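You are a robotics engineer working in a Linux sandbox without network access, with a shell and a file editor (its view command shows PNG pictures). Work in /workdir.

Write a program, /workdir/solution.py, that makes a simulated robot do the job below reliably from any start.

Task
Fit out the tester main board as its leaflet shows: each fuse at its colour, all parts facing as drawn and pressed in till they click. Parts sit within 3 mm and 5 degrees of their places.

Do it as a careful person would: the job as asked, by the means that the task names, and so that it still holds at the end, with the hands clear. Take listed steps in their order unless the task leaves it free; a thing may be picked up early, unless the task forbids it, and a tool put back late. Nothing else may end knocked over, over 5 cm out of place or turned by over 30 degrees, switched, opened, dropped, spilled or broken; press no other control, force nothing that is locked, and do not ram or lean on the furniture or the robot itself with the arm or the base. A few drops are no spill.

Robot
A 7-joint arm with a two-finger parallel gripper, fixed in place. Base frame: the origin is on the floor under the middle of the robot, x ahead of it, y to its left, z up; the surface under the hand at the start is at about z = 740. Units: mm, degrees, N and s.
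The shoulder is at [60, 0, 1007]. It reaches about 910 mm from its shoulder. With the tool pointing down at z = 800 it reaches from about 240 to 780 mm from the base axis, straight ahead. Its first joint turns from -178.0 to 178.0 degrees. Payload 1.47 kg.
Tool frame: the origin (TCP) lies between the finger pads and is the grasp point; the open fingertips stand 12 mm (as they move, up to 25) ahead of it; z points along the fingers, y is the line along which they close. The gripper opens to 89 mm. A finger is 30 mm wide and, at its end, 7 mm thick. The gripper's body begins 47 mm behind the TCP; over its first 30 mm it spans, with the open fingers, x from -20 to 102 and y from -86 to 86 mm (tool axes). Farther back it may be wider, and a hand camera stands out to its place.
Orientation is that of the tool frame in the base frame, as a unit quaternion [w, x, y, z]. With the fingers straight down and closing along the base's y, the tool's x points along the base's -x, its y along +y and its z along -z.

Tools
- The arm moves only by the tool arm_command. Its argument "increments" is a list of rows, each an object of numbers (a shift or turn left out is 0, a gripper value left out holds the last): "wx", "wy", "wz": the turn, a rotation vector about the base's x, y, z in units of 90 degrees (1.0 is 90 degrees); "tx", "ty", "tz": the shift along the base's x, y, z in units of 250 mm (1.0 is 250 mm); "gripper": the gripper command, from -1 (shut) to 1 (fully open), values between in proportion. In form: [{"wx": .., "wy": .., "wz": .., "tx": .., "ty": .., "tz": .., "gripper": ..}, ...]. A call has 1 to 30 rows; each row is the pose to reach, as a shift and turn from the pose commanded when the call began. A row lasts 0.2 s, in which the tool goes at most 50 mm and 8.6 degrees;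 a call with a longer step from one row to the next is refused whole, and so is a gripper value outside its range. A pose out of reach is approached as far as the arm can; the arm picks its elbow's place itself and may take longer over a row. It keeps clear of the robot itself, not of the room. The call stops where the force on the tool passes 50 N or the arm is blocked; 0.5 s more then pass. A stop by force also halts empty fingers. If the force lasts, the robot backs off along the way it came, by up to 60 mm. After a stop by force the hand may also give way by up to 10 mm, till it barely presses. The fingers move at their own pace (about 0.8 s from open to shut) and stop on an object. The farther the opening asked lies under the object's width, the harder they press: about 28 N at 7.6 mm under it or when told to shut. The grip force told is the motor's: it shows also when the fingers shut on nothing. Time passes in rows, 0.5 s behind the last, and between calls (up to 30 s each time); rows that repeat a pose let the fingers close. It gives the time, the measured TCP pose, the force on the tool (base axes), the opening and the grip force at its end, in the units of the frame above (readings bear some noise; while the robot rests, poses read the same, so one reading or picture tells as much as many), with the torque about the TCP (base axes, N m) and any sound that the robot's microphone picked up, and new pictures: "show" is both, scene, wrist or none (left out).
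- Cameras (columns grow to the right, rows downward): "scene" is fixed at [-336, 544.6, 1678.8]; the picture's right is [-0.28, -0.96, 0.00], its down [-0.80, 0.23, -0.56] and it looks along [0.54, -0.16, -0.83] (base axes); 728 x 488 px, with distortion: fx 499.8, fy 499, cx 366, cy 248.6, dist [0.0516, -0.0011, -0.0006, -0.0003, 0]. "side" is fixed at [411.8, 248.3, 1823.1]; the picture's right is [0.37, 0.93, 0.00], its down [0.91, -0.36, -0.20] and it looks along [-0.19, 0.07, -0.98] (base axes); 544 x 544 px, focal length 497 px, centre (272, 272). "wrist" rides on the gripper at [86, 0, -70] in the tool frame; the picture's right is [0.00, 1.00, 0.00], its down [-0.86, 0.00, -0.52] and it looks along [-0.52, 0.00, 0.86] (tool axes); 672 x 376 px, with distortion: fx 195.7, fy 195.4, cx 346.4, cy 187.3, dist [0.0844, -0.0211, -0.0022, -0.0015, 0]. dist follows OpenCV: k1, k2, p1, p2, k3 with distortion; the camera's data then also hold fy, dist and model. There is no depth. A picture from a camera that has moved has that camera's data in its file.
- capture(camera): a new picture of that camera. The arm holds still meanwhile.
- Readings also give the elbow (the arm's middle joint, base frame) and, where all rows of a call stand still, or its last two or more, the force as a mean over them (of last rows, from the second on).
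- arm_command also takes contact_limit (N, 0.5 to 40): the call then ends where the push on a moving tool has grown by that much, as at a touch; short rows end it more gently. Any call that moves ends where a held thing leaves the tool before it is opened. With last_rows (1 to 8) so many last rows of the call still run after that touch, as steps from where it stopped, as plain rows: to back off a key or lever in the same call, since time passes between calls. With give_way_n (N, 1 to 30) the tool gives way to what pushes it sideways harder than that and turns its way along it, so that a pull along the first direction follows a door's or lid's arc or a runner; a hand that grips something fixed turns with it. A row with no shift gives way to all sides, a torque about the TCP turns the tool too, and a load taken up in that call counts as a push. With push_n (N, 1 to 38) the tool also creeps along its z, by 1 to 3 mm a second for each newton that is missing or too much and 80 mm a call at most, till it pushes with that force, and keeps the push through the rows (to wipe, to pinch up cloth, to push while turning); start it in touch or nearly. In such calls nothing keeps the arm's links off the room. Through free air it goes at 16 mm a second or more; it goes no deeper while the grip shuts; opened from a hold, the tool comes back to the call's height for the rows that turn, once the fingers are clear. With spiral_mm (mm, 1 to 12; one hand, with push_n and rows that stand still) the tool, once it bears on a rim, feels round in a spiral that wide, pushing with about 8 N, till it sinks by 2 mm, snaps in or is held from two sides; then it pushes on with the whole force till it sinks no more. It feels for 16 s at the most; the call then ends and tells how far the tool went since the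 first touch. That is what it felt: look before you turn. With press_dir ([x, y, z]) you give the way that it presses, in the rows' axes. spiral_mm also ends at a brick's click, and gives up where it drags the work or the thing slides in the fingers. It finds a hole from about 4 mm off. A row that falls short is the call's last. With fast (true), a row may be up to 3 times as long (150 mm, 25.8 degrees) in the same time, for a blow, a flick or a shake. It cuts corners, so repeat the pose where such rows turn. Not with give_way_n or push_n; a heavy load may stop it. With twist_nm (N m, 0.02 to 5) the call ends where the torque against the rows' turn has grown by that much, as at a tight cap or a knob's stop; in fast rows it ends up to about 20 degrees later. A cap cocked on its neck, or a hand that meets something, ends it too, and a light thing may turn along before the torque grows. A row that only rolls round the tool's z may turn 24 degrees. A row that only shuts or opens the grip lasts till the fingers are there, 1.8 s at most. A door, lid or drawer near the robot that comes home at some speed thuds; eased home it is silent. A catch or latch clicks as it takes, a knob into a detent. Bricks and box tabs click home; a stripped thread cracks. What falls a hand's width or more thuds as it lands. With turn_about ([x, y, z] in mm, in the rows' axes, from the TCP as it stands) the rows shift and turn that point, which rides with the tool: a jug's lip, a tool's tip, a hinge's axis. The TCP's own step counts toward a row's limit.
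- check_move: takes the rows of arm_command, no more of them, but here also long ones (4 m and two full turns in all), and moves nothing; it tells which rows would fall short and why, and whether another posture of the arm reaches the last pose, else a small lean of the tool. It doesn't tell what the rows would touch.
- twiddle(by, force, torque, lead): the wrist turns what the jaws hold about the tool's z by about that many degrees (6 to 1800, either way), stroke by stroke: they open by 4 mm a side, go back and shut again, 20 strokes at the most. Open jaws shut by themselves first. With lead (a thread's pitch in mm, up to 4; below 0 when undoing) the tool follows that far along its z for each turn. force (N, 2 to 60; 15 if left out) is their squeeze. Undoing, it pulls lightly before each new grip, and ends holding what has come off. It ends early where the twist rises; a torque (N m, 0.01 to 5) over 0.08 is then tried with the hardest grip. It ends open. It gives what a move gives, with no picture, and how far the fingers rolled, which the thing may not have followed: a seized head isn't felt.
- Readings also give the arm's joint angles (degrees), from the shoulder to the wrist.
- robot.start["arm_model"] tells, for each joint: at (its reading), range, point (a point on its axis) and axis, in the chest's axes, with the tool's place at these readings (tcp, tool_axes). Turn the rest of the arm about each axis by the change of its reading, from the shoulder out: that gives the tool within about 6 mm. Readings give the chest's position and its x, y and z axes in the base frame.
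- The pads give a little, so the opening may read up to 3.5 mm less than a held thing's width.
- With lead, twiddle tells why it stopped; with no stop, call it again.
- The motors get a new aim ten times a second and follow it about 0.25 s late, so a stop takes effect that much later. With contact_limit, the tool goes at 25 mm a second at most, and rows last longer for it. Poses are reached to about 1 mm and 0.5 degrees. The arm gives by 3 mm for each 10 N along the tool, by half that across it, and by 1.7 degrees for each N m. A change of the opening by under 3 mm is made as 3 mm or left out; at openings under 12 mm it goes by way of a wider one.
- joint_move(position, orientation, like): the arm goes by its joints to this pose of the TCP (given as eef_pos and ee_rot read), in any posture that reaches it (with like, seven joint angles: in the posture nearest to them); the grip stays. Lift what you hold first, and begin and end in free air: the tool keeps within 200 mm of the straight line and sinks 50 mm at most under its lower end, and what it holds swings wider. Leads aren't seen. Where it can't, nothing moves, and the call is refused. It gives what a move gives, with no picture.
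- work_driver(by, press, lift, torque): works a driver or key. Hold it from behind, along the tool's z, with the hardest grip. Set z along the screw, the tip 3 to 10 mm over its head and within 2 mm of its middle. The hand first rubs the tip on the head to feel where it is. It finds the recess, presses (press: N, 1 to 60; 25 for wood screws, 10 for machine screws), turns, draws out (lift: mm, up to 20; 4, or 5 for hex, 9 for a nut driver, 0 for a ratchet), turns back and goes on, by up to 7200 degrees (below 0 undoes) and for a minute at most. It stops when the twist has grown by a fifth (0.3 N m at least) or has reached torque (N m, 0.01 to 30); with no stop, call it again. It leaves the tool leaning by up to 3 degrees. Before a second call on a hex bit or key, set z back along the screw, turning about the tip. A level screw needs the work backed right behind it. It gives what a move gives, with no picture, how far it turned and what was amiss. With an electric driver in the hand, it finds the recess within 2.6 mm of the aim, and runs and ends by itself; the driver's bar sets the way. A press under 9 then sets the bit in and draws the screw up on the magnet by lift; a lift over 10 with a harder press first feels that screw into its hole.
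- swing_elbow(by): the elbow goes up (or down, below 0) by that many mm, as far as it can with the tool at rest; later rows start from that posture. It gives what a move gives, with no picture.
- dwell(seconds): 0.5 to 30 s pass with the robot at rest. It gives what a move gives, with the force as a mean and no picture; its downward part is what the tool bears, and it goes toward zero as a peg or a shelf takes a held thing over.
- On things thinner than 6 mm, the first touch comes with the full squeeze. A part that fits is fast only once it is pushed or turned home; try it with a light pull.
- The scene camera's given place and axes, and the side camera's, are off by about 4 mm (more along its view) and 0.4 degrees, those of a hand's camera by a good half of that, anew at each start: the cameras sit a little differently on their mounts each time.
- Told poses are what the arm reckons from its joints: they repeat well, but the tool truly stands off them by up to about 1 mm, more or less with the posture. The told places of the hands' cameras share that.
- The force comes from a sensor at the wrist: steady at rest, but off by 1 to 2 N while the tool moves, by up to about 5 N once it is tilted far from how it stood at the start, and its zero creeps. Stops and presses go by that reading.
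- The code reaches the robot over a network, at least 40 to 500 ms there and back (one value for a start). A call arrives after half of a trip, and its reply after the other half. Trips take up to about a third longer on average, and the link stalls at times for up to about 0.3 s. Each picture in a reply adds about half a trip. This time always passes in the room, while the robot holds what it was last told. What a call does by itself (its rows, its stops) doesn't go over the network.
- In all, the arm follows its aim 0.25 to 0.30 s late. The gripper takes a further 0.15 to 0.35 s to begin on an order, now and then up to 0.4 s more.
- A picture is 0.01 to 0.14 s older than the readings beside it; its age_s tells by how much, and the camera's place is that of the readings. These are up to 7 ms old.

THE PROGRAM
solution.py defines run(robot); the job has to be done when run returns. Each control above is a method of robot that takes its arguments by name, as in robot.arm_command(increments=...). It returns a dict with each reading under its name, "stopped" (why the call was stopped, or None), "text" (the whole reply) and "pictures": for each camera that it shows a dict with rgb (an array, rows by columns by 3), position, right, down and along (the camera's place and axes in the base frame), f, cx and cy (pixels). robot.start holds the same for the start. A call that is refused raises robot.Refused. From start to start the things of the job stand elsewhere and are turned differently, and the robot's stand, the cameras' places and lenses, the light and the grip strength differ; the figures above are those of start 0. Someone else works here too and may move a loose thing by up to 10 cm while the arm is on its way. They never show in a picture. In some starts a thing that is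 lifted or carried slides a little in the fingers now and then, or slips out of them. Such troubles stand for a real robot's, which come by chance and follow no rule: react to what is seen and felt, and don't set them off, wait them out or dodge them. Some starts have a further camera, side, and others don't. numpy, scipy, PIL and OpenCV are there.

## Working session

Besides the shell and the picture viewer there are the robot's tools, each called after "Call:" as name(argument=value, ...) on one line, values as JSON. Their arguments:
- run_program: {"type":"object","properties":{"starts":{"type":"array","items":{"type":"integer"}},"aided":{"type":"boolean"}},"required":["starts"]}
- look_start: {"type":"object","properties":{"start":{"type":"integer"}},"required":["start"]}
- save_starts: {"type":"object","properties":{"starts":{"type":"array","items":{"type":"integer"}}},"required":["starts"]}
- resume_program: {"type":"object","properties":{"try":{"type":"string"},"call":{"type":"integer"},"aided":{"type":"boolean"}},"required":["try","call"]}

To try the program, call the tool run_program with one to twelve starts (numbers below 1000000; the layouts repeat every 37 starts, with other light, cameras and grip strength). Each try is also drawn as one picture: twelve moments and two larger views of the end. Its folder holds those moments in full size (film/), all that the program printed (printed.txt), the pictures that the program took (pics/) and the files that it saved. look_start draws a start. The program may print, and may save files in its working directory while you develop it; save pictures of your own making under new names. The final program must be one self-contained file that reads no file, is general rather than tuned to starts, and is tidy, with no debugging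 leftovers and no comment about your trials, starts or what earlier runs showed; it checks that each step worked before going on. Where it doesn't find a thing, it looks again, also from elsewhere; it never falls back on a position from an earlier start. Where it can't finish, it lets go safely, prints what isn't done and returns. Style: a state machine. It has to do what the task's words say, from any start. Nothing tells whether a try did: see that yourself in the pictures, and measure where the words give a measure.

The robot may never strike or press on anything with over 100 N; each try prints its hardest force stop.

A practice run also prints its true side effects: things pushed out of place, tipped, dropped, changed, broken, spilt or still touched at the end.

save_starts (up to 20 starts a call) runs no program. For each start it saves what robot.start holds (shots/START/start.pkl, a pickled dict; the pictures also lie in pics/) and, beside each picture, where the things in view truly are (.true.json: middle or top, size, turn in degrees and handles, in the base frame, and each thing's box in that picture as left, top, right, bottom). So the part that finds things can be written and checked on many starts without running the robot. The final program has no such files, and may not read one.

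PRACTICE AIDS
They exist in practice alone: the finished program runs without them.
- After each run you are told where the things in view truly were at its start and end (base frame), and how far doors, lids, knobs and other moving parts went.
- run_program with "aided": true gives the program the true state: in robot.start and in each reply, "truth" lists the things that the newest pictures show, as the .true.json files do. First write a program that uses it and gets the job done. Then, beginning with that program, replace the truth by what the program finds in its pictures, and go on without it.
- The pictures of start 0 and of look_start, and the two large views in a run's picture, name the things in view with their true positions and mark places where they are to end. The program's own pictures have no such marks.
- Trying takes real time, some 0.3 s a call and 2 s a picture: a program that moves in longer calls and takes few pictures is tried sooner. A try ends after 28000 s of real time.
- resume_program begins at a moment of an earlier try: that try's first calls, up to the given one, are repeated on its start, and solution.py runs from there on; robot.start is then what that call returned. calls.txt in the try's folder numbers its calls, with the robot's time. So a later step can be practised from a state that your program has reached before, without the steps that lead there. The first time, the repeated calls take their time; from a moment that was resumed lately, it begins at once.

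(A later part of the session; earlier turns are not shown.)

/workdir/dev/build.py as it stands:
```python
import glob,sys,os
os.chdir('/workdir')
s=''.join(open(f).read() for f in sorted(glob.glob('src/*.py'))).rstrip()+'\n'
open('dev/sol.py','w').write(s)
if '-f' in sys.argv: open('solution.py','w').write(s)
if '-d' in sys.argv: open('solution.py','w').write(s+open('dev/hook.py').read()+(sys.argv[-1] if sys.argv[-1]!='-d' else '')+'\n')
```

```bash
cd /workdir && wc -l src/*.py && ls runs | tail -5
```

```text
Wedged fuse hang tests: start 9 creeps 0.012 mm/s/N quietly (foam share ~1N); starts 1, 7: gripped fuse chatters, slides 10-22 mm in the pads (1 rose 3.5mm per try). Seams run along foam y.
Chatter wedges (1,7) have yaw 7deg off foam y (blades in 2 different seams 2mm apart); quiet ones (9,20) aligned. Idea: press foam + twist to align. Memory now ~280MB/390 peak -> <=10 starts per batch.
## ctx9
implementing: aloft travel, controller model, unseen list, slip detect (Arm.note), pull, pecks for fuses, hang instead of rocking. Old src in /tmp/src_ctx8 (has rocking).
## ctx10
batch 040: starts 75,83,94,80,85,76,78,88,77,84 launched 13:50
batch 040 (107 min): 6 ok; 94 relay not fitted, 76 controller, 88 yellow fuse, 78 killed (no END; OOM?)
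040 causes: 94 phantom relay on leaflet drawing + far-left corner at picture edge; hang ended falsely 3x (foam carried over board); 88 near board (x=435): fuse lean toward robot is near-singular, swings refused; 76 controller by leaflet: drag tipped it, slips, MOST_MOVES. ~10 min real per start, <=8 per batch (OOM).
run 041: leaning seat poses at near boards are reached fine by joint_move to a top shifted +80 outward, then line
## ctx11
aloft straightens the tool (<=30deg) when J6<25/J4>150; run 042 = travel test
batch 043 (layouts 15-19,22,7,20) launched 15:59; hang uses stray_pink
043 crashed (numpy bool); 044 = same starts, launched 16:06
044: 7/8 ok; 118 (layout 7) wedge slips 20x no progress
    78 src/10_math.py
    42 src/15_paint.py
    26 src/16_paint.py
    94 src/20_shape.py
   109 src/22_models.py
    49 src/24_relief.py
   229 src/30_view.py
   117 src/32_bench.py
   323 src/34_parts.py
   331 src/40_arm.py
   319 src/50_plan.py
   464 src/60_job.py
  2181 total
044_start130
044_start131
044_start133
045_start118
046_start118
```

```bash
cd /workdir && cat src/60_job.py
```

```text
# ---------------------------------------------------------------- the job

BOARD_HEIGHT = 754
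TABLE_VIEWS = [((side * x, y, 205), 20 * (-1) ** (x // 120), 25)
               for side, y in ((1, -120), (-1, 30)) for x in range(-360, 361, 120)]
CORNER_VIEWS = [((x, y, 190), 0, 50) for x, y in ((-350, 40), (-260, 70), (260, 70), (350, 40))]
BOARD_VIEWS = [((-60, 0, 165), 90, 0), ((-60, -130, 200), 0, 45), ((60, -130, 200), 0, 45),
               ((60, 0, 165), -90, 0), ((0, 40, 170), 0, 0)]


def viewpoint(eye, yaw, lean):
    """The tool's pose that has the camera at `eye`; at yaw 0 that is on the leaflet's side of the hand."""
    R = about(Z, yaw) @ about(X, lean) @ about(Z, -90) @ DOWNWARD
    return pose(R, eye - R @ LENS[:3, 3])


def close_viewpoints(point):
    """Poses of the tool from which the camera sees a point from near by."""
    tools = np.array([viewpoint(point, yaw, lean) for yaw in range(0, 360, 30) for lean in (-10, 15, 40)])
    rays = 140 * unit(np.array([(side, -0.15, 1) for side in (-0.45, 0.45)])) @ LENS[:3, :3].T
    return np.concatenate([tools @ pose(p=-ray) for ray in rays])


def on_board(part):
    return abs(part.middle[0]) < 150 and -92 < part.middle[1] < 120


def beside(part, others):
    return any(other is not part and norm(other.middle - part.middle) < 75 for other in others)


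class Job:
    """The state machine: each state is a method that gives the next state."""
    MOST_TROUBLES, MOST_SURVEYS, MOST_MOVES = 40, 12, 20

    def __init__(self, robot):
        self.robot, self.arm, self.scene = robot, Arm(robot), Scene()
        self.steps, self.suspects, self.hidden = list(STEPS), [], []
        self.plan, self.way_back, self.offset, self.idle_force = None, None, np.eye(4), np.zeros(3)
        self.troubles = self.setbacks = self.surveys = self.tries = self.checks = 0
        self.surveyed = self.holding = False

    def run(self):
        state = self.find_board
        while state:
            try:
                state = state()
            except (Trouble, self.robot.Refused) as trouble:
                print(f"{state.__name__}: {trouble}")
                self.troubles, self.setbacks = self.troubles + 1, self.setbacks + 1
                state = self.recover if self.troubles < self.MOST_TROUBLES + 3 else None
        undone = [f"{len(seats)} {kind.name}" for kind in KINDS if (seats := self.scene.free_seats(kind))]
        print("Not fitted: " + ", ".join(undone) if undone else "All parts are fitted.")

    # ------------------------------------------------------------ looking

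    def relief(self):
        return self.arm.relief(self.scene.bodies(*[self.plan.part] if self.holding else []))

    def tour(self, stations, shift=(0, 0, 0)):
        """Views from some stations, or from as near to each as the arm gets."""
        views, relief, changes = [], self.relief(), grid(range(-60, 240, 30), (0, -50, 50, -100, 100))
        self.arm.rise(relief)
        self.arm.grip(89)
        for eye, yaw, lean in stations:
            inward = self.arm.inward(eye)
            tools = [viewpoint(np.add(eye, shift) + pull * inward, yaw + spin, lean) for pull, spin in changes]
            if self.arm.aim(tools, relief, abs(changes) @ (1 / 25, 1 / 100 if lean == 25 else 1 / 15)):
                views.append(self.arm.look())
        return views

    def circle(self, point, count=3):
        """Close views of a point from different sides."""
        views, relief, tools = [], self.relief(), close_viewpoints(point)
        self.arm.rise(relief)
        self.arm.grip(89)
        while len(views) < count and len(tools) and self.arm.aim(tools, relief):
            views.append(self.arm.look())
            tools = tools[unit((tools @ LENS)[:, :3, 3] - point) @ unit(views[-1].eye - point) < 0.8]
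        return views

    def find_board(self):
        """Finds the board roughly in the first pictures, else in more that the hand takes all round."""
        views = [View.of(picture, np.eye(4)) for picture in self.robot.start["pictures"].values()]
        start, axis = self.arm.tool, self.arm.model.shoulder * (1, 1, 0)
        for angle in (0, 30, -30, 60, -60, 90, -90):
            if angle:
                goal = pose(about(Z, angle), axis) @ pose(p=-axis) @ start
                self.arm.swing_to(goal, np.add(self.robot.start["joint angles"], angle * np.eye(7)[0]))
                views.append(self.arm.look())
            board = spot_board(views, BOARD_HEIGHT)
            if board is not None:
                self.arm.use_bench(board)
                return self.survey
        print("The board was not found.")

    def settle_frames(self, views):
        """Fixes the colour balance, the camera's seat and the bench frame from the first views."""
        gain = GREY / np.median(np.concatenate([table_colours(view) for view in views]), 0)
        for view in views:
            balance(view, gain)
        board, mount, agreement = calibrate(views, slide_to_fit(views, BOARD, np.eye(4), 10))
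        self.arm.use_bench(self.arm.bench @ board)
        if agreement < 0.6:
            raise Trouble("the board does not show clearly")
        self.arm.gain, self.arm.mount = gain, mount
        for view in views:
            view.camera = inv(board) @ view.camera @ mount

    def survey(self):
        """Looks over the whole bench, each time from other places, and lists the loose things anew."""
        self.surveys += 1
        if self.surveys > self.MOST_SURVEYS:
            return self.finish
        shift = about(Z, 137 * self.surveys) @ (35, 0, -15) * (self.surveys > 1)
        views = self.tour(TABLE_VIEWS + CORNER_VIEWS + BOARD_VIEWS, shift)
        if self.arm.gain is None:
            self.settle_frames(views)
        self.scene.start_over(views)
        self.surveyed, self.setbacks, self.suspects = True, 0, []
        return self.choose

    def examine(self):
        """Looks closely at a place where things may not be as they were thought to be."""
        point = self.suspects.pop()
        self.scene.revise(self.circle(point), point)
        self.setbacks += 0.1
        return self.choose

    # ------------------------------------------------------------ deciding

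    def next_plan(self, due):
        """The first good plan for the parts on the board and those that are due, else the best one."""
        loose = [part for part in self.scene.loose() if part.moves < self.MOST_MOVES]
        seats = {part: self.scene.open_seats(part) for part in due}
        planners = [Planner(self.arm, self.scene, part, True) for part in loose if on_board(part)]
        planners += [Planner(self.arm, self.scene, part) for part in loose if seats.get(part) and not on_board(part)]
        best = None
        for planner in planners:
            best = best_plan([best, planner.find_picks().plan(seats.get(planner.part, []))])
            if best and best.score > -1.5:
                return best
        if not best or best.score < -6:
            neighbours = [part for part in loose if part.moves < 2 and beside(part, [each.part for each in planners])]
            cost = 8 + 4 * min([planner.part.moves for planner in planners] + [5])
            plans = [Planner(self.arm, self.scene, part, True).find_picks().shifting(cost) for part in neighbours]
            plans += [way(planner) for planner in planners for way in (Planner.fetching, Planner.dragging)]
            best = best_plan([best] + plans)
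        return best

    def choose(self):
        """Picks the next thing to do, going by the leaflet's steps."""
        if self.troubles >= self.MOST_TROUBLES:
            return self.finish
        if self.suspects:
            return self.examine
        lost = any(self.scene.missing(kind) > 0 for step in self.steps for kind in step)
        if lost and not self.surveyed or self.setbacks >= 3:
            return self.survey
        while self.steps and not any(map(self.scene.free_seats, self.steps[0])):
            self.steps.pop(0)
        if not self.steps:
            return self.check
        for part in self.scene.loose():
            seat = self.scene.seat_under(part)
            if seat is not None and not part.pressed:
                self.plan = Plan(part, np.zeros((), GRASP), seat, seat, (None, None))
                return self.press
        due = [part for part in self.scene.loose() if part.kind in self.steps[0]]
        self.plan = self.next_plan(due)
        if self.plan and not self.plan.part.doubtful:
            return self.approach
        unsure = [self.plan.part] if self.plan else [part for part in due if not part.examined]
        for part in unsure:
            self.suspects.append(part.middle)
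            part.examined = True
        if unsure:
            return self.choose
        self.tries += 1
        if self.tries < 3:
            return self.survey
        self.steps, self.tries = self.steps[1:], 0
        return self.choose

    # ------------------------------------------------------------ handling a part

    def approach(self):
        """Goes over the part and makes sure that it still lies there, unless it has proved hidden from there."""
        arm, part, grasp, relief = self.arm, self.plan.part, self.plan.grasp, self.relief()
        part.failed_grasps.append(part.pose @ grasp["pose"])
        arm.rise(relief)
        arm.grip(grasp["opening"])
        if not arm.travel(arm.over(backed(part.pose @ grasp["pose"]), relief), self.plan.pick_posture, relief):
            self.setbacks += 0.5
            return self.choose
        before = part.pose
        if not self.scene.confirm(part, arm.look()) and all(norm(part.middle - place) > 4 for place in self.hidden):
            self.suspects.append(part.middle)
            self.hidden.append(part.middle)
            part.failed_grasps.pop()
            self.setbacks += 0.5
            return self.choose
        if norm((part.pose - before)[:3, 3]) > 2.5 or angle_between(part.pose, before) > 6:
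            self.suspects.append(part.middle)
            part.failed_grasps.pop()
            self.setbacks += 0.25
            return self.choose
        return getattr(self, self.plan.manner)

    def drag(self):
        """Slides a part along under the tips of the shut fingers."""
        arm, plan, part = self.arm, self.plan, self.plan.part
        self.suspects.append(part.middle)
        part.moves += 1
        if not 1 < arm.ease_to(lifted(part.pose @ plan.grasp["pose"], -5), 3, Z) < 8:
            raise Trouble(f"the fingertips missed the {part.kind.name}")
        held = inv(part.pose) @ arm.tool
        arm.nudge(-1.5 * Z)
        arm.line(plan.goal @ held, 6, contact_limit=9)
        self.scene.put(part, arm.tool @ inv(held))
        self.suspects[-1], self.tries = part.middle, 0
        arm.line(lifted(arm.tool, 30), 8)
        return self.choose

    def pick(self):
        arm, part, grasp = self.arm, self.plan.part, self.plan.grasp
        self.idle_force = arm.force
        if arm.ease_to(part.pose @ grasp["pose"], 4) > 2.5:
            raise Trouble(f"the fingers met something on their way to the {part.kind.name}")
        arm.grip(0)
        if arm.width < 4:
            raise Trouble(f"the fingers missed the {part.kind.name}")
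        grasp["pose"] = inv(part.pose) @ arm.tool
        self.way_back = Plan(part, grasp, part.pose, None, (arm.joints, arm.joints))
        self.holding, self.surveyed, self.tries, part.moves = True, False, 0, part.moves + 1
        arm.load = apply(inv(grasp["pose"]), part.shape.skin(4.5)[0])
        return self.lift if self.scene.wedge(part) is None else self.hang

    def hang(self):
        """Lets a foam hang on the fuse that is wedged in it, low over its own place, till it has slid off."""
        arm, part = self.arm, self.plan.part
        depth = FOAM_TOP - apply(part.pose, BLADE_ENDS)[:, 2].min()
        low = lifted(self.scene.wedge(part) @ arm.tool, depth + 4)
        self.suspects.append(low[:3, 3])
        arm.line(lifted(arm.tool, depth + 4), 4, contact_limit=7)
        for cycle in range(45):
            arm.line(low, 4, contact_limit=7)
            for _ in range(min(cycle, 4)):
                arm.wait(30)
            if not any(self.foam_follows(lifted(low, height)) for height in (25, 45)):
                return self.carry
        part.moves += 8
        self.give_up()

    def foam_follows(self, goal):
        """Lifts the held fuse to a pose and sees whether a foam has left the table."""
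        self.arm.line(goal, 4)
        return self.scene.stray_pink(self.arm.look()) > 2000

    def lift(self):
        """Lifts the gripped part; where it catches under something, tries again a little to the side."""
        arm, planner = self.arm, Planner(self.arm, self.scene, self.plan.part)
        start, height = arm.tool, 1.5
        for shift in [planner.slide_out(), *planner.sidesteps()]:
            if shift.any():
                arm.line(pose(p=(*shift, height)) @ start, 4, contact_limit=6)
            if not arm.line(backed(arm.tool), 6, contact_limit=7):
                return self.carry if abs(arm.width - self.plan.grasp["width"] + 0.3) <= 2 else self.put_aside
            height = max(height, (arm.tool - start)[2, 3] - 2.5)
        return self.pull if on_board(planner.part) else self.give_up()

    def pull(self):
        """Draws out a part that is jammed on the board with a steady pull, to which it yields slowly."""
        arm, start = self.arm, self.plan.part.pose @ self.plan.grasp["pose"]
        for step in range(130):
            felt, risen = arm.force - self.idle_force, (arm.tool - start)[2, 3]
            if risen > 14 and felt[2] > -6:
                return self.put_aside
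            if risen < step / 15 - 2:
                break
            if felt[2] < -25:
                arm.wait(8)
            else:
                arm.nudge(np.r_[np.clip(felt[:2] / 6, -1, 1), 2.2])
        self.give_up()

    def give_up(self):
        """Has a part that does not come up let go of where it is."""
        self.plan = self.way_back
        raise Trouble(f"the {self.plan.part.kind.name} does not come up")

    def put_aside(self):
        """Plans to set down a part that may sit askew in the fingers."""
        self.plan.grasp["width"] = np.nan
        self.plan = Planner(self.arm, self.scene, self.plan.part, True).holding(self.plan).shifting() or self.way_back
        return self.carry

    def carry(self):
        plan, relief = self.plan, self.relief()
        if self.arm.travel(self.arm.over(backed(plan.goal @ plan.grasp["pose"]), relief), plan.place_posture, relief):
            return self.set_down if np.isnan(plan.grasp["width"]) or plan is self.way_back else self.align
        if plan is self.way_back:
            raise Trouble(f"there is no way to carry the {plan.part.kind.name}")
        return self.rethink

    def rethink(self):
        """Plans anew for the part in the hand; failing that, it goes back to where it lay."""
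        plan, self.tries = self.plan, self.tries + 1
        planner = Planner(self.arm, self.scene, plan.part, True).holding(plan)
        self.plan = self.tries < 4 and planner.plan([] if plan.seat is None else [plan.seat]) or self.way_back
        return self.carry

    def align(self):
        """Sees how the part sits in the fingers and, over a seat, just where the board is."""
        arm, plan, part = self.arm, self.plan, self.plan.part
        view, tool = arm.look(fingers_hidden=False), arm.tool
        bodies = self.scene.bodies(part) + [(finger_shape(round(arm.width)), tool)]
        expected = tool @ inv(plan.grasp["pose"])
        fit = fit_in_hand(part.kind, view, bodies, expected, tool)
        if fit.quality < 0.6 * part.kind.believable:
            if plan.seat is not None:
                raise Trouble(f"the {part.kind.name} does not show in the fingers")
            self.suspects.append(plan.goal[:3, 3])
            return self.set_down
        grasp = inv(fit.pose) @ tool
        slid, turned = norm((grasp - plan.grasp["pose"])[:3, 3]), angle_between(grasp, plan.grasp["pose"])
        plan.grasp["pose"], arm.load = grasp, apply(inv(grasp), part.shape.skin(4.5)[0])
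        if 15 < turned < 165:
            return self.put_aside
        if slid > 3 or turned > 7:
            return self.rethink
        if plan.seat is None:
            return self.set_down
        patch = view.patch(plan.seat[:3, 3], 100, 1.2).against(bodies + [(part.shape, fit.pose)])
        self.offset = align_edges(BOARD, [patch], np.eye(4), FREE[:2], (2, 2))[0]
        return self.insert

    def insert(self):
        """Lowers the pins into their slots, feeling for them if need be, and pushes till the part clicks.

        A fuse would turn in the fingers if it were rubbed over its holder, so it is dabbed on instead.
        """
        arm, plan, part = self.arm, self.plan, self.plan.part
        home, fuse = self.offset @ plan.goal @ plan.grasp["pose"], part.kind in FUSES
        pins, floor = -part.shape.bounds[0, 2], home[2, 3]
        entered = floor + (pins - 2.5 if fuse else pins / 2 + 2)
        if arm.ease_to(lifted(home, pins + 3), 4, Z) > 4:
            raise Trouble(f"something is in the way of the {part.kind.name}")
        clicks = arm.clicks
        for shift in (0, 1.2, -1.2, 2.4, -2.4) if fuse else (0,):
            if shift:
                arm.nudge(2.5 * Z)
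            arm.nudge((pose(p=(0, shift, pins + 1.5)) @ home - arm.tool)[:3, 3])
            zero = arm.force
            arm.push_down(entered, 6 if fuse else 13, zero)
            if arm.clicks > clicks or arm.tool[2, 3] < entered:
                break
        if not fuse and arm.clicks == clicks and arm.tool[2, 3] > entered:
            arm.feel_in()
        if arm.clicks == clicks and arm.tool[2, 3] < entered:
            arm.push_down(floor - 3, 30, zero)
        stands = -2 < arm.tool[2, 3] - floor < 7 if fuse else arm.tool[2, 3] < entered
        if arm.clicks > clicks or stands:
            self.release()
            if arm.clicks == clicks:
                return self.press
            part.seat, self.setbacks = plan.seat, 0
            return self.choose
        self.tries += 1
        if self.tries > 2:
            if part.fit.lead < 250:
                part.pose, self.way_back.goal = part.pose @ HALF_TURN, self.way_back.goal @ HALF_TURN
                self.way_back.grasp["pose"] = HALF_TURN @ self.way_back.grasp["pose"]
            raise Trouble(f"the {part.kind.name} does not go in")
        if arm.line(lifted(arm.tool, 30), 12):
            raise Trouble(f"the {part.kind.name} did not come up")
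        return self.align

    def press(self):
        """Presses a part that stands in its seat home with the shut fingers."""
        arm, part, seat, relief = self.arm, self.plan.part, self.plan.seat, self.relief()
        part.pressed = True
        arm.rise(relief)
        arm.grip(0)
        top = seat[:3, 3] + (part.shape.bounds[1, 2] + finger_tip(0)) * Z
        if arm.aim(pose(about(Z, np.arange(0, 360, 90)) @ DOWNWARD, top), relief, (0, 1, 0, 1)):
            goal = pose(arm.tool[:3, :3], top)
            arm.ease_to(lifted(goal, 8), 4)
            arm.nudge(np.zeros(3))
            clicks = arm.clicks
            arm.push_down(top[2] - 3, 32, arm.force)
            if arm.clicks > clicks or abs(arm.tool[2, 3] - top[2]) < 1.6:
                part.seat, part.pose = seat, seat
            arm.line(lifted(arm.tool, 30), 12)
        if part.seat is None:
            self.suspects.append(part.middle)
        return self.choose

    def set_down(self):
        plan = self.plan
        left = self.arm.ease_to(lifted(plan.goal @ plan.grasp["pose"], -4), 3)
        if left > 12 and plan is not self.way_back:
            raise Trouble(f"something is in the way of the {plan.part.kind.name}")
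        self.release()
        if np.isnan(plan.grasp["width"]) or plan is self.way_back or not 1.5 < left < 6.5:
            self.suspects.append(plan.part.middle)
        else:
            plan.part.pose = at_rest(plan.part.shape, plan.goal)[0]
        return self.choose

    def release(self):
        """Lets go of the part at the plan's goal and draws the hand away."""
        arm, plan = self.arm, self.plan
        arm.grip(max(plan.grasp["span"], arm.width) + Planner.RELEASE)
        self.holding, self.tries, arm.load = False, 0, arm.load[:0]
        self.scene.put(plan.part, plan.goal)
        if arm.line(backed(arm.tool), 8) or not arm.rise(self.relief()):
            raise Trouble("stopped while drawing the hand away")

    def recover(self):
        """Takes a held part back to where it lay; otherwise draws the hand away, to look at the place."""
        arm, place = self.arm, self.arm.tool[:3, 3] * (1, 1, 0)
        if self.holding and arm.width > 4:
            self.suspects.append(self.plan.goal[:3, 3])
            if self.plan is not self.way_back:
                self.plan = self.way_back
                return self.carry
            arm.ease_to(lifted(arm.tool, TABLE - arm.tool[2, 3]), 3)
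        if self.holding:
            self.scene.drop(self.plan.part)
        self.holding, arm.load = False, arm.load[:0]
        if arm.width > 4:
            arm.grip(arm.width + 6)
        arm.line(backed(arm.tool), 8)
        if not self.surveys or self.arm.gain is None:
            return self.survey
        self.suspects.append(place)
        return self.choose

    # ------------------------------------------------------------ ending

    def check(self):
        """Looks the board over; parts that do not show in their seats count as loose again."""
        self.checks += 1
        views = self.tour(BOARD_VIEWS)
        wrong = [part for part in self.scene.parts if part.seat is not None and not self.scene.in_seat(part, views)]
        for part in wrong:
            print(f"A {part.kind.name} does not sit right.")
            part.seat, part.pressed = None, False
            self.suspects.append(part.middle)
        self.steps = list(STEPS)
        return self.choose if wrong and self.checks < 3 else self.finish

    def finish(self):
        """Takes the open hand well clear of the board."""
        self.arm.rise(self.relief())
        self.arm.grip(89)
        self.arm.line(lifted(self.arm.tool, max(0, 150 - self.arm.tool[2, 3])))


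def run(robot):
    Job(robot).run()
```

```bash
cd /workdir && cat src/40_arm.py
```

```text
# ---------------------------------------------------------------- the arm

class Kinematics:
    """Forward and inverse kinematics for many postures at once, in any one frame."""
    MAST = (-100, 168, 0)
    LOWEST, LEAST_BEND = (-180, -55, -180, -180, -180, -60, -180), 10

    def __init__(self, start, base):
        model = start["arm_model"]
        chest = base @ pose(np.array(start["chest axes"]).T, start["chest position"])
        self.zero, self.limits = np.array(model["at"]), np.array(model["range"])
        self.points = apply(chest, np.array(model["point"]))
        self.axes = unit(np.array(model["axis"]) @ chest[:3, :3].T)
        self.tool = chest @ pose(np.array(model["tool_axes"]).T, model["tcp"])
        self.chest, self.shoulder, self.mast = chest, self.points[0], apply(chest, np.array([self.MAST]))[0]
        self.limits[:, 0] = np.maximum(self.limits[:, 0], self.LOWEST)
        self.easy = self.limits + (25, -25)
        self.easy[5, 0] = self.LEAST_BEND

    def forward(self, q):
        """Tool poses, and a point on each joint's axis and its direction."""
        R = turn((q - self.zero)[..., None] * self.axes)
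        links = pose(R, self.points - (R @ self.points[:, :, None])[..., 0])
        for i in range(1, 7):
            links[:, i] = links[:, i - 1] @ links[:, i]
        points = apply(links, self.points[:, None])[:, :, 0]
        return links[:, 6] @ self.tool, points, (links[..., :3, :3] @ self.axes[:, :, None])[..., 0]

    def strain(self, q):
        """How awkward postures are, and the slope of that."""
        weight = np.array([0, 0, 1 / 60, 0, 1 / 110, 0, 1 / 250]) ** 2
        over = (q - np.clip(q, *self.easy.T)) / 15
        return (weight * q * q + over ** 2).sum(1), 2 * weight * q + over / 7.5

    def clear(self, joints, relief):
        """Whether the links, given by the points on the joints' axes, are clear of the stand's mast and the bench."""
        share = np.linspace(0, 1, 8)[:, None]
        links = np.concatenate([(1 - share) * joints[:, [a]] + share * joints[:, [b]] for a, b in ((1, 3), (3, 5), (5, 6))], 1)
        ball = 55 * unit(grid((-1, 0, 1), (-1, 0, 1), (-1, -0.01)))
        return ((norm((links - self.mast)[..., :2], axis=2) > 85).all(1)
                & (relief.gap(pose(p=links[:, [13, 14, 15, 23]]), ball, Relief.WIDE) > 5).all(1))

    def solve(self, goal, q, steps=30, relax=True):
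        """Postures that reach the goals, starting from q, and whether each does."""
        for left in range(steps, -1, -1):
            tool, points, axes = self.forward(q)
            spin = rotvec(goal[..., :3, :3] @ tool[:, :3, :3].swapaxes(1, 2))
            error = np.c_[(goal[..., :3, 3] - tool[:, :3, 3]) / 300, np.radians(spin)]
            if left == 0:
                return q, norm(error, axis=1) < 2e-3
            Jt = np.concatenate([np.cross(axes, tool[:, None, :3, 3] - points) / 300, axes], 2)
            J = Jt.swapaxes(1, 2)
            ease = np.clip(-150 * self.strain(q)[1], -10, 10) * (relax and left > 6)
            ease = np.radians(ease)[..., None]
            step = ease + Jt @ np.linalg.solve(J @ Jt + 1e-3 * np.eye(6), error[..., None] - J @ ease)
            step = np.degrees(step[..., 0])
            step /= np.maximum(1, abs(step).max(1, keepdims=True) / 25)
            q = np.clip(q + step, self.limits[:, 0] + 5, self.limits[:, 1] - 5)

    def postures(self, goals):
        """Several postures for each goal, and their strain; infinite where one fails or can't lift the tool clear."""
        seeds = np.array([[swing, 0, -swing, 90, twist, 60, roll] for roll in (-110, 0, 110)
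                          for swing, twist in ((0, 0), (-25, 50), (25, -50))], float)
        wrist = (goals[:, :3, 3] - 200 * goals[:, :3, 2] - self.shoulder) @ self.chest[:3, :3]
        q = np.tile(seeds, (len(goals), 1, 1))
        q[..., 0] += np.degrees(np.arctan2(wrist[:, 1], wrist[:, 0]))[:, None]
        goals = np.repeat(goals, len(seeds), 0)
        q, ok = self.solve(goals, q.reshape(-1, 7))
        ok &= self.solve(lifted(backed(goals), np.maximum(78 - goals[:, 2, 3], -15)), q, 8, False)[1]
        strain = np.where(ok, self.strain(q)[0], np.inf)
        return q.reshape(-1, len(seeds), 7), strain.reshape(-1, len(seeds))


@lru_cache(None)
def finger_points(width, opening):
    """Points on the space that the fingers' ends sweep as they shut from an opening to a width."""
    tip, inner, outer = finger_tip(width), width / 2 + 0.8, opening / 2
    pieces = (((-15.5, 15.5), (inner, outer + 7), (tip - 30, tip)),
              ((-10, 10), (outer + 7, outer + 15), (tip - 30, tip - 9)))
    shape = Shape(*[box("black", x, side * np.array(y), z) for x, y, z in pieces for side in (-1, 1)])
    return np.concatenate([shape.wire(5)[0], shape.corners.reshape(-1, 3)])


@lru_cache(None)
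def body_points(opening):
    """Points on the rest of the hand."""
    links = finger_shape(opening)
    points = np.concatenate([PALM.skin(22)[0], PALM.wire(22)[0], PALM.corners.reshape(-1, 3),
                             links.corners.reshape(-1, 3), links.wire(20)[0]])
    points = points[points[:, 2] < -12]
    return points[np.unique(np.round(points / 9), axis=0, return_index=True)[1]]


def way_out(tools):
    """The steepest way up that open fingers can take without brushing what stands between them."""
    return unit(Z - tools[..., 2, 1, None] * tools[..., :3, 1])


def backed(tools, distance=25):
    return pose(p=distance * way_out(tools)) @ tools


class Trouble(Exception):
    """A step did not go as planned."""


class Arm:
    """The robot, commanded in the bench frame."""
    HOVER, CRUISE = 48, 95

    def __init__(self, robot):
        self.robot, self.reply = robot, robot.start
        self.mount, self.gain, self.bias, self.load = np.eye(4), None, np.zeros(3), np.zeros((0, 3))
        self.refused, self.clicks = np.zeros((0, 7)), 0
        self.use_bench(np.eye(4))

    def use_bench(self, bench):
        self.bench, self.model = bench, Kinematics(self.robot.start, inv(bench))
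        column = Shape(box("white", span(0, 170), span(0, 170), (-300, 70)))
        self.column = column, pose(self.model.chest[:3, :3], self.model.shoulder)

    def relief(self, bodies):
        """All that the arm has to keep clear of, given the bodies on the bench."""
        return Relief(bodies + [(SURROUNDINGS, np.eye(4)), self.column])

    @property
    def tool(self):
        rotation = Rotation.from_quat(np.roll(self.reply["ee_rot"], -1))
        return inv(self.bench) @ pose(rotation.as_matrix(), self.reply["eef_pos"] + self.bias)

    @property
    def joints(self):
        return np.array(self.reply["joint angles"])

    @property
    def width(self):
        return self.reply["grip_width"]

    @property
    def force(self):
        return self.bench[:3, :3].T @ self.reply.get("mean force", self.reply["contact_force"])

    @property
    def outline(self):
        """Points on the hand and on what it holds."""
        opening = round(self.width)
        return np.concatenate([finger_points(opening, opening), body_points(opening), self.load])

    def look(self, fingers_hidden=True):
        """A new view from the hand's camera, whose place also corrects the told place of the tool."""
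        view = View.of(self.robot.capture(camera="wrist")["pictures"]["wrist"], inv(self.bench))
        self.bias = self.bias + self.bench[:3, :3] @ (view.camera @ inv(LENS) - self.tool)[:3, 3]
        view.camera = view.camera @ self.mount
        view.hide_hand(self.width if fingers_hidden else None, inv(LENS @ self.mount))
        if self.gain is not None:
            balance(view, self.gain)
        return view

    def note(self, reply):
        """Takes in a reply of the robot; gives the reason if it stopped."""
        self.reply = reply
        heard = [line for line in reply["text"].splitlines() if line.startswith("heard")]
        self.clicks += any("snap" in line or "click" in line for line in heard)
        if len(self.load) and self.width < 4:
            self.load = self.load[:0]
            raise Trouble("the part slipped out of the fingers")
        return reply["stopped"]

    def command(self, rows, **options):
        return self.note(self.robot.arm_command(increments=rows, **options))

    def wait(self, seconds):
        self.note(self.robot.dwell(seconds=seconds))

    def grip(self, opening):
        self.command([{"gripper": float(np.clip(opening / 44.4 - 1, -1, 1))}])

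    def line(self, goal, step=35, **options):
        """Moves straight; gives the reason if the robot stopped on the way."""
        shift = self.bench[:3, :3] @ (goal - self.tool)[:3, 3]
        spin = self.bench[:3, :3] @ rotvec(goal[:3, :3] @ self.tool[:3, :3].T)
        count = int(min(max(norm(shift) / step, norm(spin) / 8), 29)) + 1
        rows = np.outer(np.arange(1, count + 1) / count, np.r_[shift / 250, spin / 90]).tolist()
        return self.command([dict(zip(("tx", "ty", "tz", "wx", "wy", "wz"), row)) for row in rows], **options)

    def ease_to(self, goal, force, way=None):
        """Comes down on a pose, along the fingers' way out unless told another, till it touches with a force.

        Gives the distance that is left.
        """
        entry = backed(goal) if way is None else pose(p=12 * way) @ goal
        if entry[2, 3] > self.tool[2, 3] - 3 or not self.line(entry, contact_limit=force + 2):
            self.line(goal, 6, contact_limit=force)
        return norm((goal - self.tool)[:3, 3])

    def nudge(self, shift):
        """Shifts the place that the motors aim at, and rests there to feel the force."""
        return self.command([dict(zip(("tx", "ty", "tz"), (self.bench[:3, :3] @ shift / 250).tolist()))] * 3)

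    def push_down(self, floor, force, zero):
        """Pushes down till it clicks, gets below a height or takes a force, then eases off.

        The arm yields askew under load, which would jam the pins; so each step also gives way sideways.
        """
        clicks, aim, felt = self.clicks, self.tool[:3, 3], self.force - zero
        for _ in range(25):
            if self.clicks > clicks or self.tool[2, 3] < floor or felt[2] > force:
                break
            step = np.r_[np.clip(felt[:2] / 4, -1.5, 1.5), -2.2]
            if self.nudge(step):
                return
            aim, felt = aim + step, self.force - zero
        if felt[2] > 4:
            self.nudge(self.tool[:3, 3] - aim)

    def feel_in(self):
        """Feels round for the slots under what is held, till it sinks into them."""
        self.command([{"tz": 0.0}] * 4, push_n=9, spiral_mm=2.5, press_dir=[0, 0, -1])

    def at(self, goal, tolerance=2.5):
        return norm((goal - self.tool)[:3, 3]) < tolerance and angle_between(goal, self.tool) < tolerance

    def inward(self, point):
        """The level direction from a point toward the shoulder."""
        return unit((self.model.shoulder - point) * (1, 1, 0))

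    def over(self, T, relief):
        """The lowest pose straight over T that is well clear of everything."""
        lowest = apply(T, self.outline)[:, 2].min()
        return lifted(T, max(0, self.HOVER - lowest, 12 - relief.gap(T, self.outline, Relief.WIDE)))

    def aloft(self, T, posture, relief):
        """A pose over T that the arm can swing to and from, and its posture.

        It is as near to cruising height as the arm gets, and more upright where the wrist
        would be straight or the elbow folded.
        """
        lean = rotvec(swing(T[:3, 2], -Z))
        angles, shares = grid(np.minimum((0, 15, 30, 50), norm(lean)), np.linspace(1, 0, 5)).T
        tools = pose(turn(np.outer(angles, lean) / (norm(lean) + 1e-6)) @ T[:3, :3], T[:3, 3])
        tools = lifted(tools, shares * np.maximum(0, self.CRUISE - apply(tools, self.outline)[..., 2].min(1)))
        q, reached = self.model.solve(tools, np.tile(posture, (len(tools), 1)), 12, False)
        cost = np.maximum(25 - abs(q[:, 5]), 0) + np.maximum(q[:, 3] - 150, 0) + angles / 3 - 60 * shares
        cost[~reached | (angles > 0) & ((shares < 0.4) | (relief.gap(tools, self.outline, Relief.WIDE) < 8))] = np.inf
        return (tools[cost.argmin()], q[cost.argmin()]) if cost.min() < np.inf else (T, posture)

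    def rise(self, relief):
        """Lifts the hand straight up and on aloft; tells whether it is then clear of everything."""
        clear = self.over(self.tool, relief)
        top = self.aloft(clear, self.joints, relief)[0]
        legs = (clear, top) if angle_between(clear, top) > 1 else (top,)
        stopped = any(self.line(goal, 20) for goal in legs if not self.at(goal, 4))
        if not stopped and self.tool[2, 3] < clear[2, 3] - 6:
            self.line(pose(p=30 * self.inward(clear[:3, 3])) @ clear, 6, contact_limit=7)
        return self.tool[2, 3] > clear[2, 3] - 6

    def postures(self, goals, relief):
        """Several postures for each goal, and their strain (infinite where one fails or collides)."""
        q, strain = self.model.postures(goals)
        clear = self.model.clear(self.model.forward(q.reshape(-1, 7))[1], relief).reshape(strain.shape)
        clear &= (abs(q[:, :, None] - self.refused).max(3) > 15).all(2)
        return q, np.where(clear, strain, np.inf)

    def routes(self, goal, posture):
        """Lists of postures to pass through on the way to a goal, the most direct first."""
        yield posture[None]
        for rise, shares in itertools.product((0, 25, 55, 90, 140, 200), ([0.5], [0, 1], [0.33, 0.67], [0, 0.5, 1])):
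            shares = np.array(shares)[:, None]
            q = self.joints + shares * (posture - self.joints)
            places = self.tool[:3, 3] + shares * (goal - self.tool)[:3, 3] + rise * Z
            q, reached = self.model.solve(pose(self.model.forward(q)[0][:, :3, :3], places), q, 10, False)
            if reached.all():
                yield np.concatenate([q, posture[None]])

    def safe(self, route, relief, over_table):
        """Whether a route stays in free air and, if asked, keeps the tool over the table."""
        stops = np.concatenate([self.joints[None], route])
        q = np.concatenate([np.linspace(a, b, int(abs(b - a).max() / 2.5) + 3)[1:] for a, b in zip(stops, stops[1:])])
        tools, joints, _ = self.model.forward(q)
        places, ends = tools[:, :2, 3], tools[[0, -1], :2, 3]
        low, high = np.minimum(ends.min(0) - 12, (-370, -140)), np.maximum(ends.max(0) + 12, (360, 170))
        if over_table and ((places < low) | (places > high)).any():
            return False
        lowest = apply(tools, self.outline)[..., 2].min()
        return (lowest > self.HOVER - 14 and relief.gap(tools, self.outline, Relief.WIDE).min() > 4
                and self.model.clear(joints[len(joints) // 8:], relief).all())

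    def travel(self, goal, posture, relief):
        """Goes through free air to a pose, in the posture nearest to a given one; tells whether there was a way.

        Moves by the joints may sag, so they begin and end high up.
        """
        if not self.rise(relief):
            raise Trouble("stopped while lifting")
        (nearest,), (reached,) = self.model.solve(goal, posture[None], 12, False)
        top, nearest = self.aloft(goal, nearest, relief)
        routes = (route for over_table in (True, False)[len(self.load) == 0:] for route in self.routes(top, nearest)
                  if self.safe(route, relief, over_table))
        for route in itertools.islice(routes, 3 * int(reached)):
            if all(map(self.swing_to, [*self.model.forward(route)[0][:-1], top], route)):
                if not self.at(goal, 4) and self.line(goal, 20):
                    raise Trouble("stopped on the way down")
                return True
        self.refused = np.vstack([self.refused[-15:], posture])
        return False

    def swing_to(self, goal, posture):
        """Moves by the joints, unless the robot refuses."""
        goal = self.bench @ goal
        try:
            reply = self.robot.joint_move(
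                position=(goal[:3, 3] - self.bias).tolist(), like=posture.tolist(),
                orientation=np.roll(Rotation.from_matrix(goal[:3, :3]).as_quat(), 1).tolist())
        except self.robot.Refused:
            return False
        if self.note(reply):
            raise Trouble("stopped on the way")
        return True

    def aim(self, tools, relief, costs=0):
        """Goes to the handiest of some poses, or as low over it as is safe; tells whether it could."""
        tools = np.array([self.over(T, relief) for T in tools])
        q, strain = self.postures(tools, relief)
        cost = np.where(strain < 4, strain, np.inf) + (abs(q - self.joints).max(2) / 110) ** 2 + np.reshape(costs, (-1, 1))
        for _ in range(3):
            best = np.unravel_index(cost.argmin(), cost.shape)
            if cost[best] < np.inf and self.travel(tools[best[0]], q[best], relief):
                return True
            cost[abs(q - q[best]).max(2) < 25] = np.inf
        return False
```

```bash
cd /workdir && python3 dev/build.py -d && tail -5 solution.py; free -m
```

```text
    return j
_wrap(Job,'__init__',lambda r,pre,t,j,robot:_pk.dump({k:v for k,v in robot.start.items() if k!='pictures'},open('start.pkl','wb')))
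def _sh(t,a,ref=np.eye(4)):
    r=a.reply; print(t,_dev(a.tool,ref).round(1),(a.bench[:3,:3].T@r['contact_force']).round(1),a.width,round(r['time']),(r['stopped'] or '')[:50],*[l for l in r['text'].split('\n') if l.startswith('heard')])

               total        used        free      shared  buff/cache   available
Mem:            3984         369        3522          13         333        3614
Swap:              0           0           0
```

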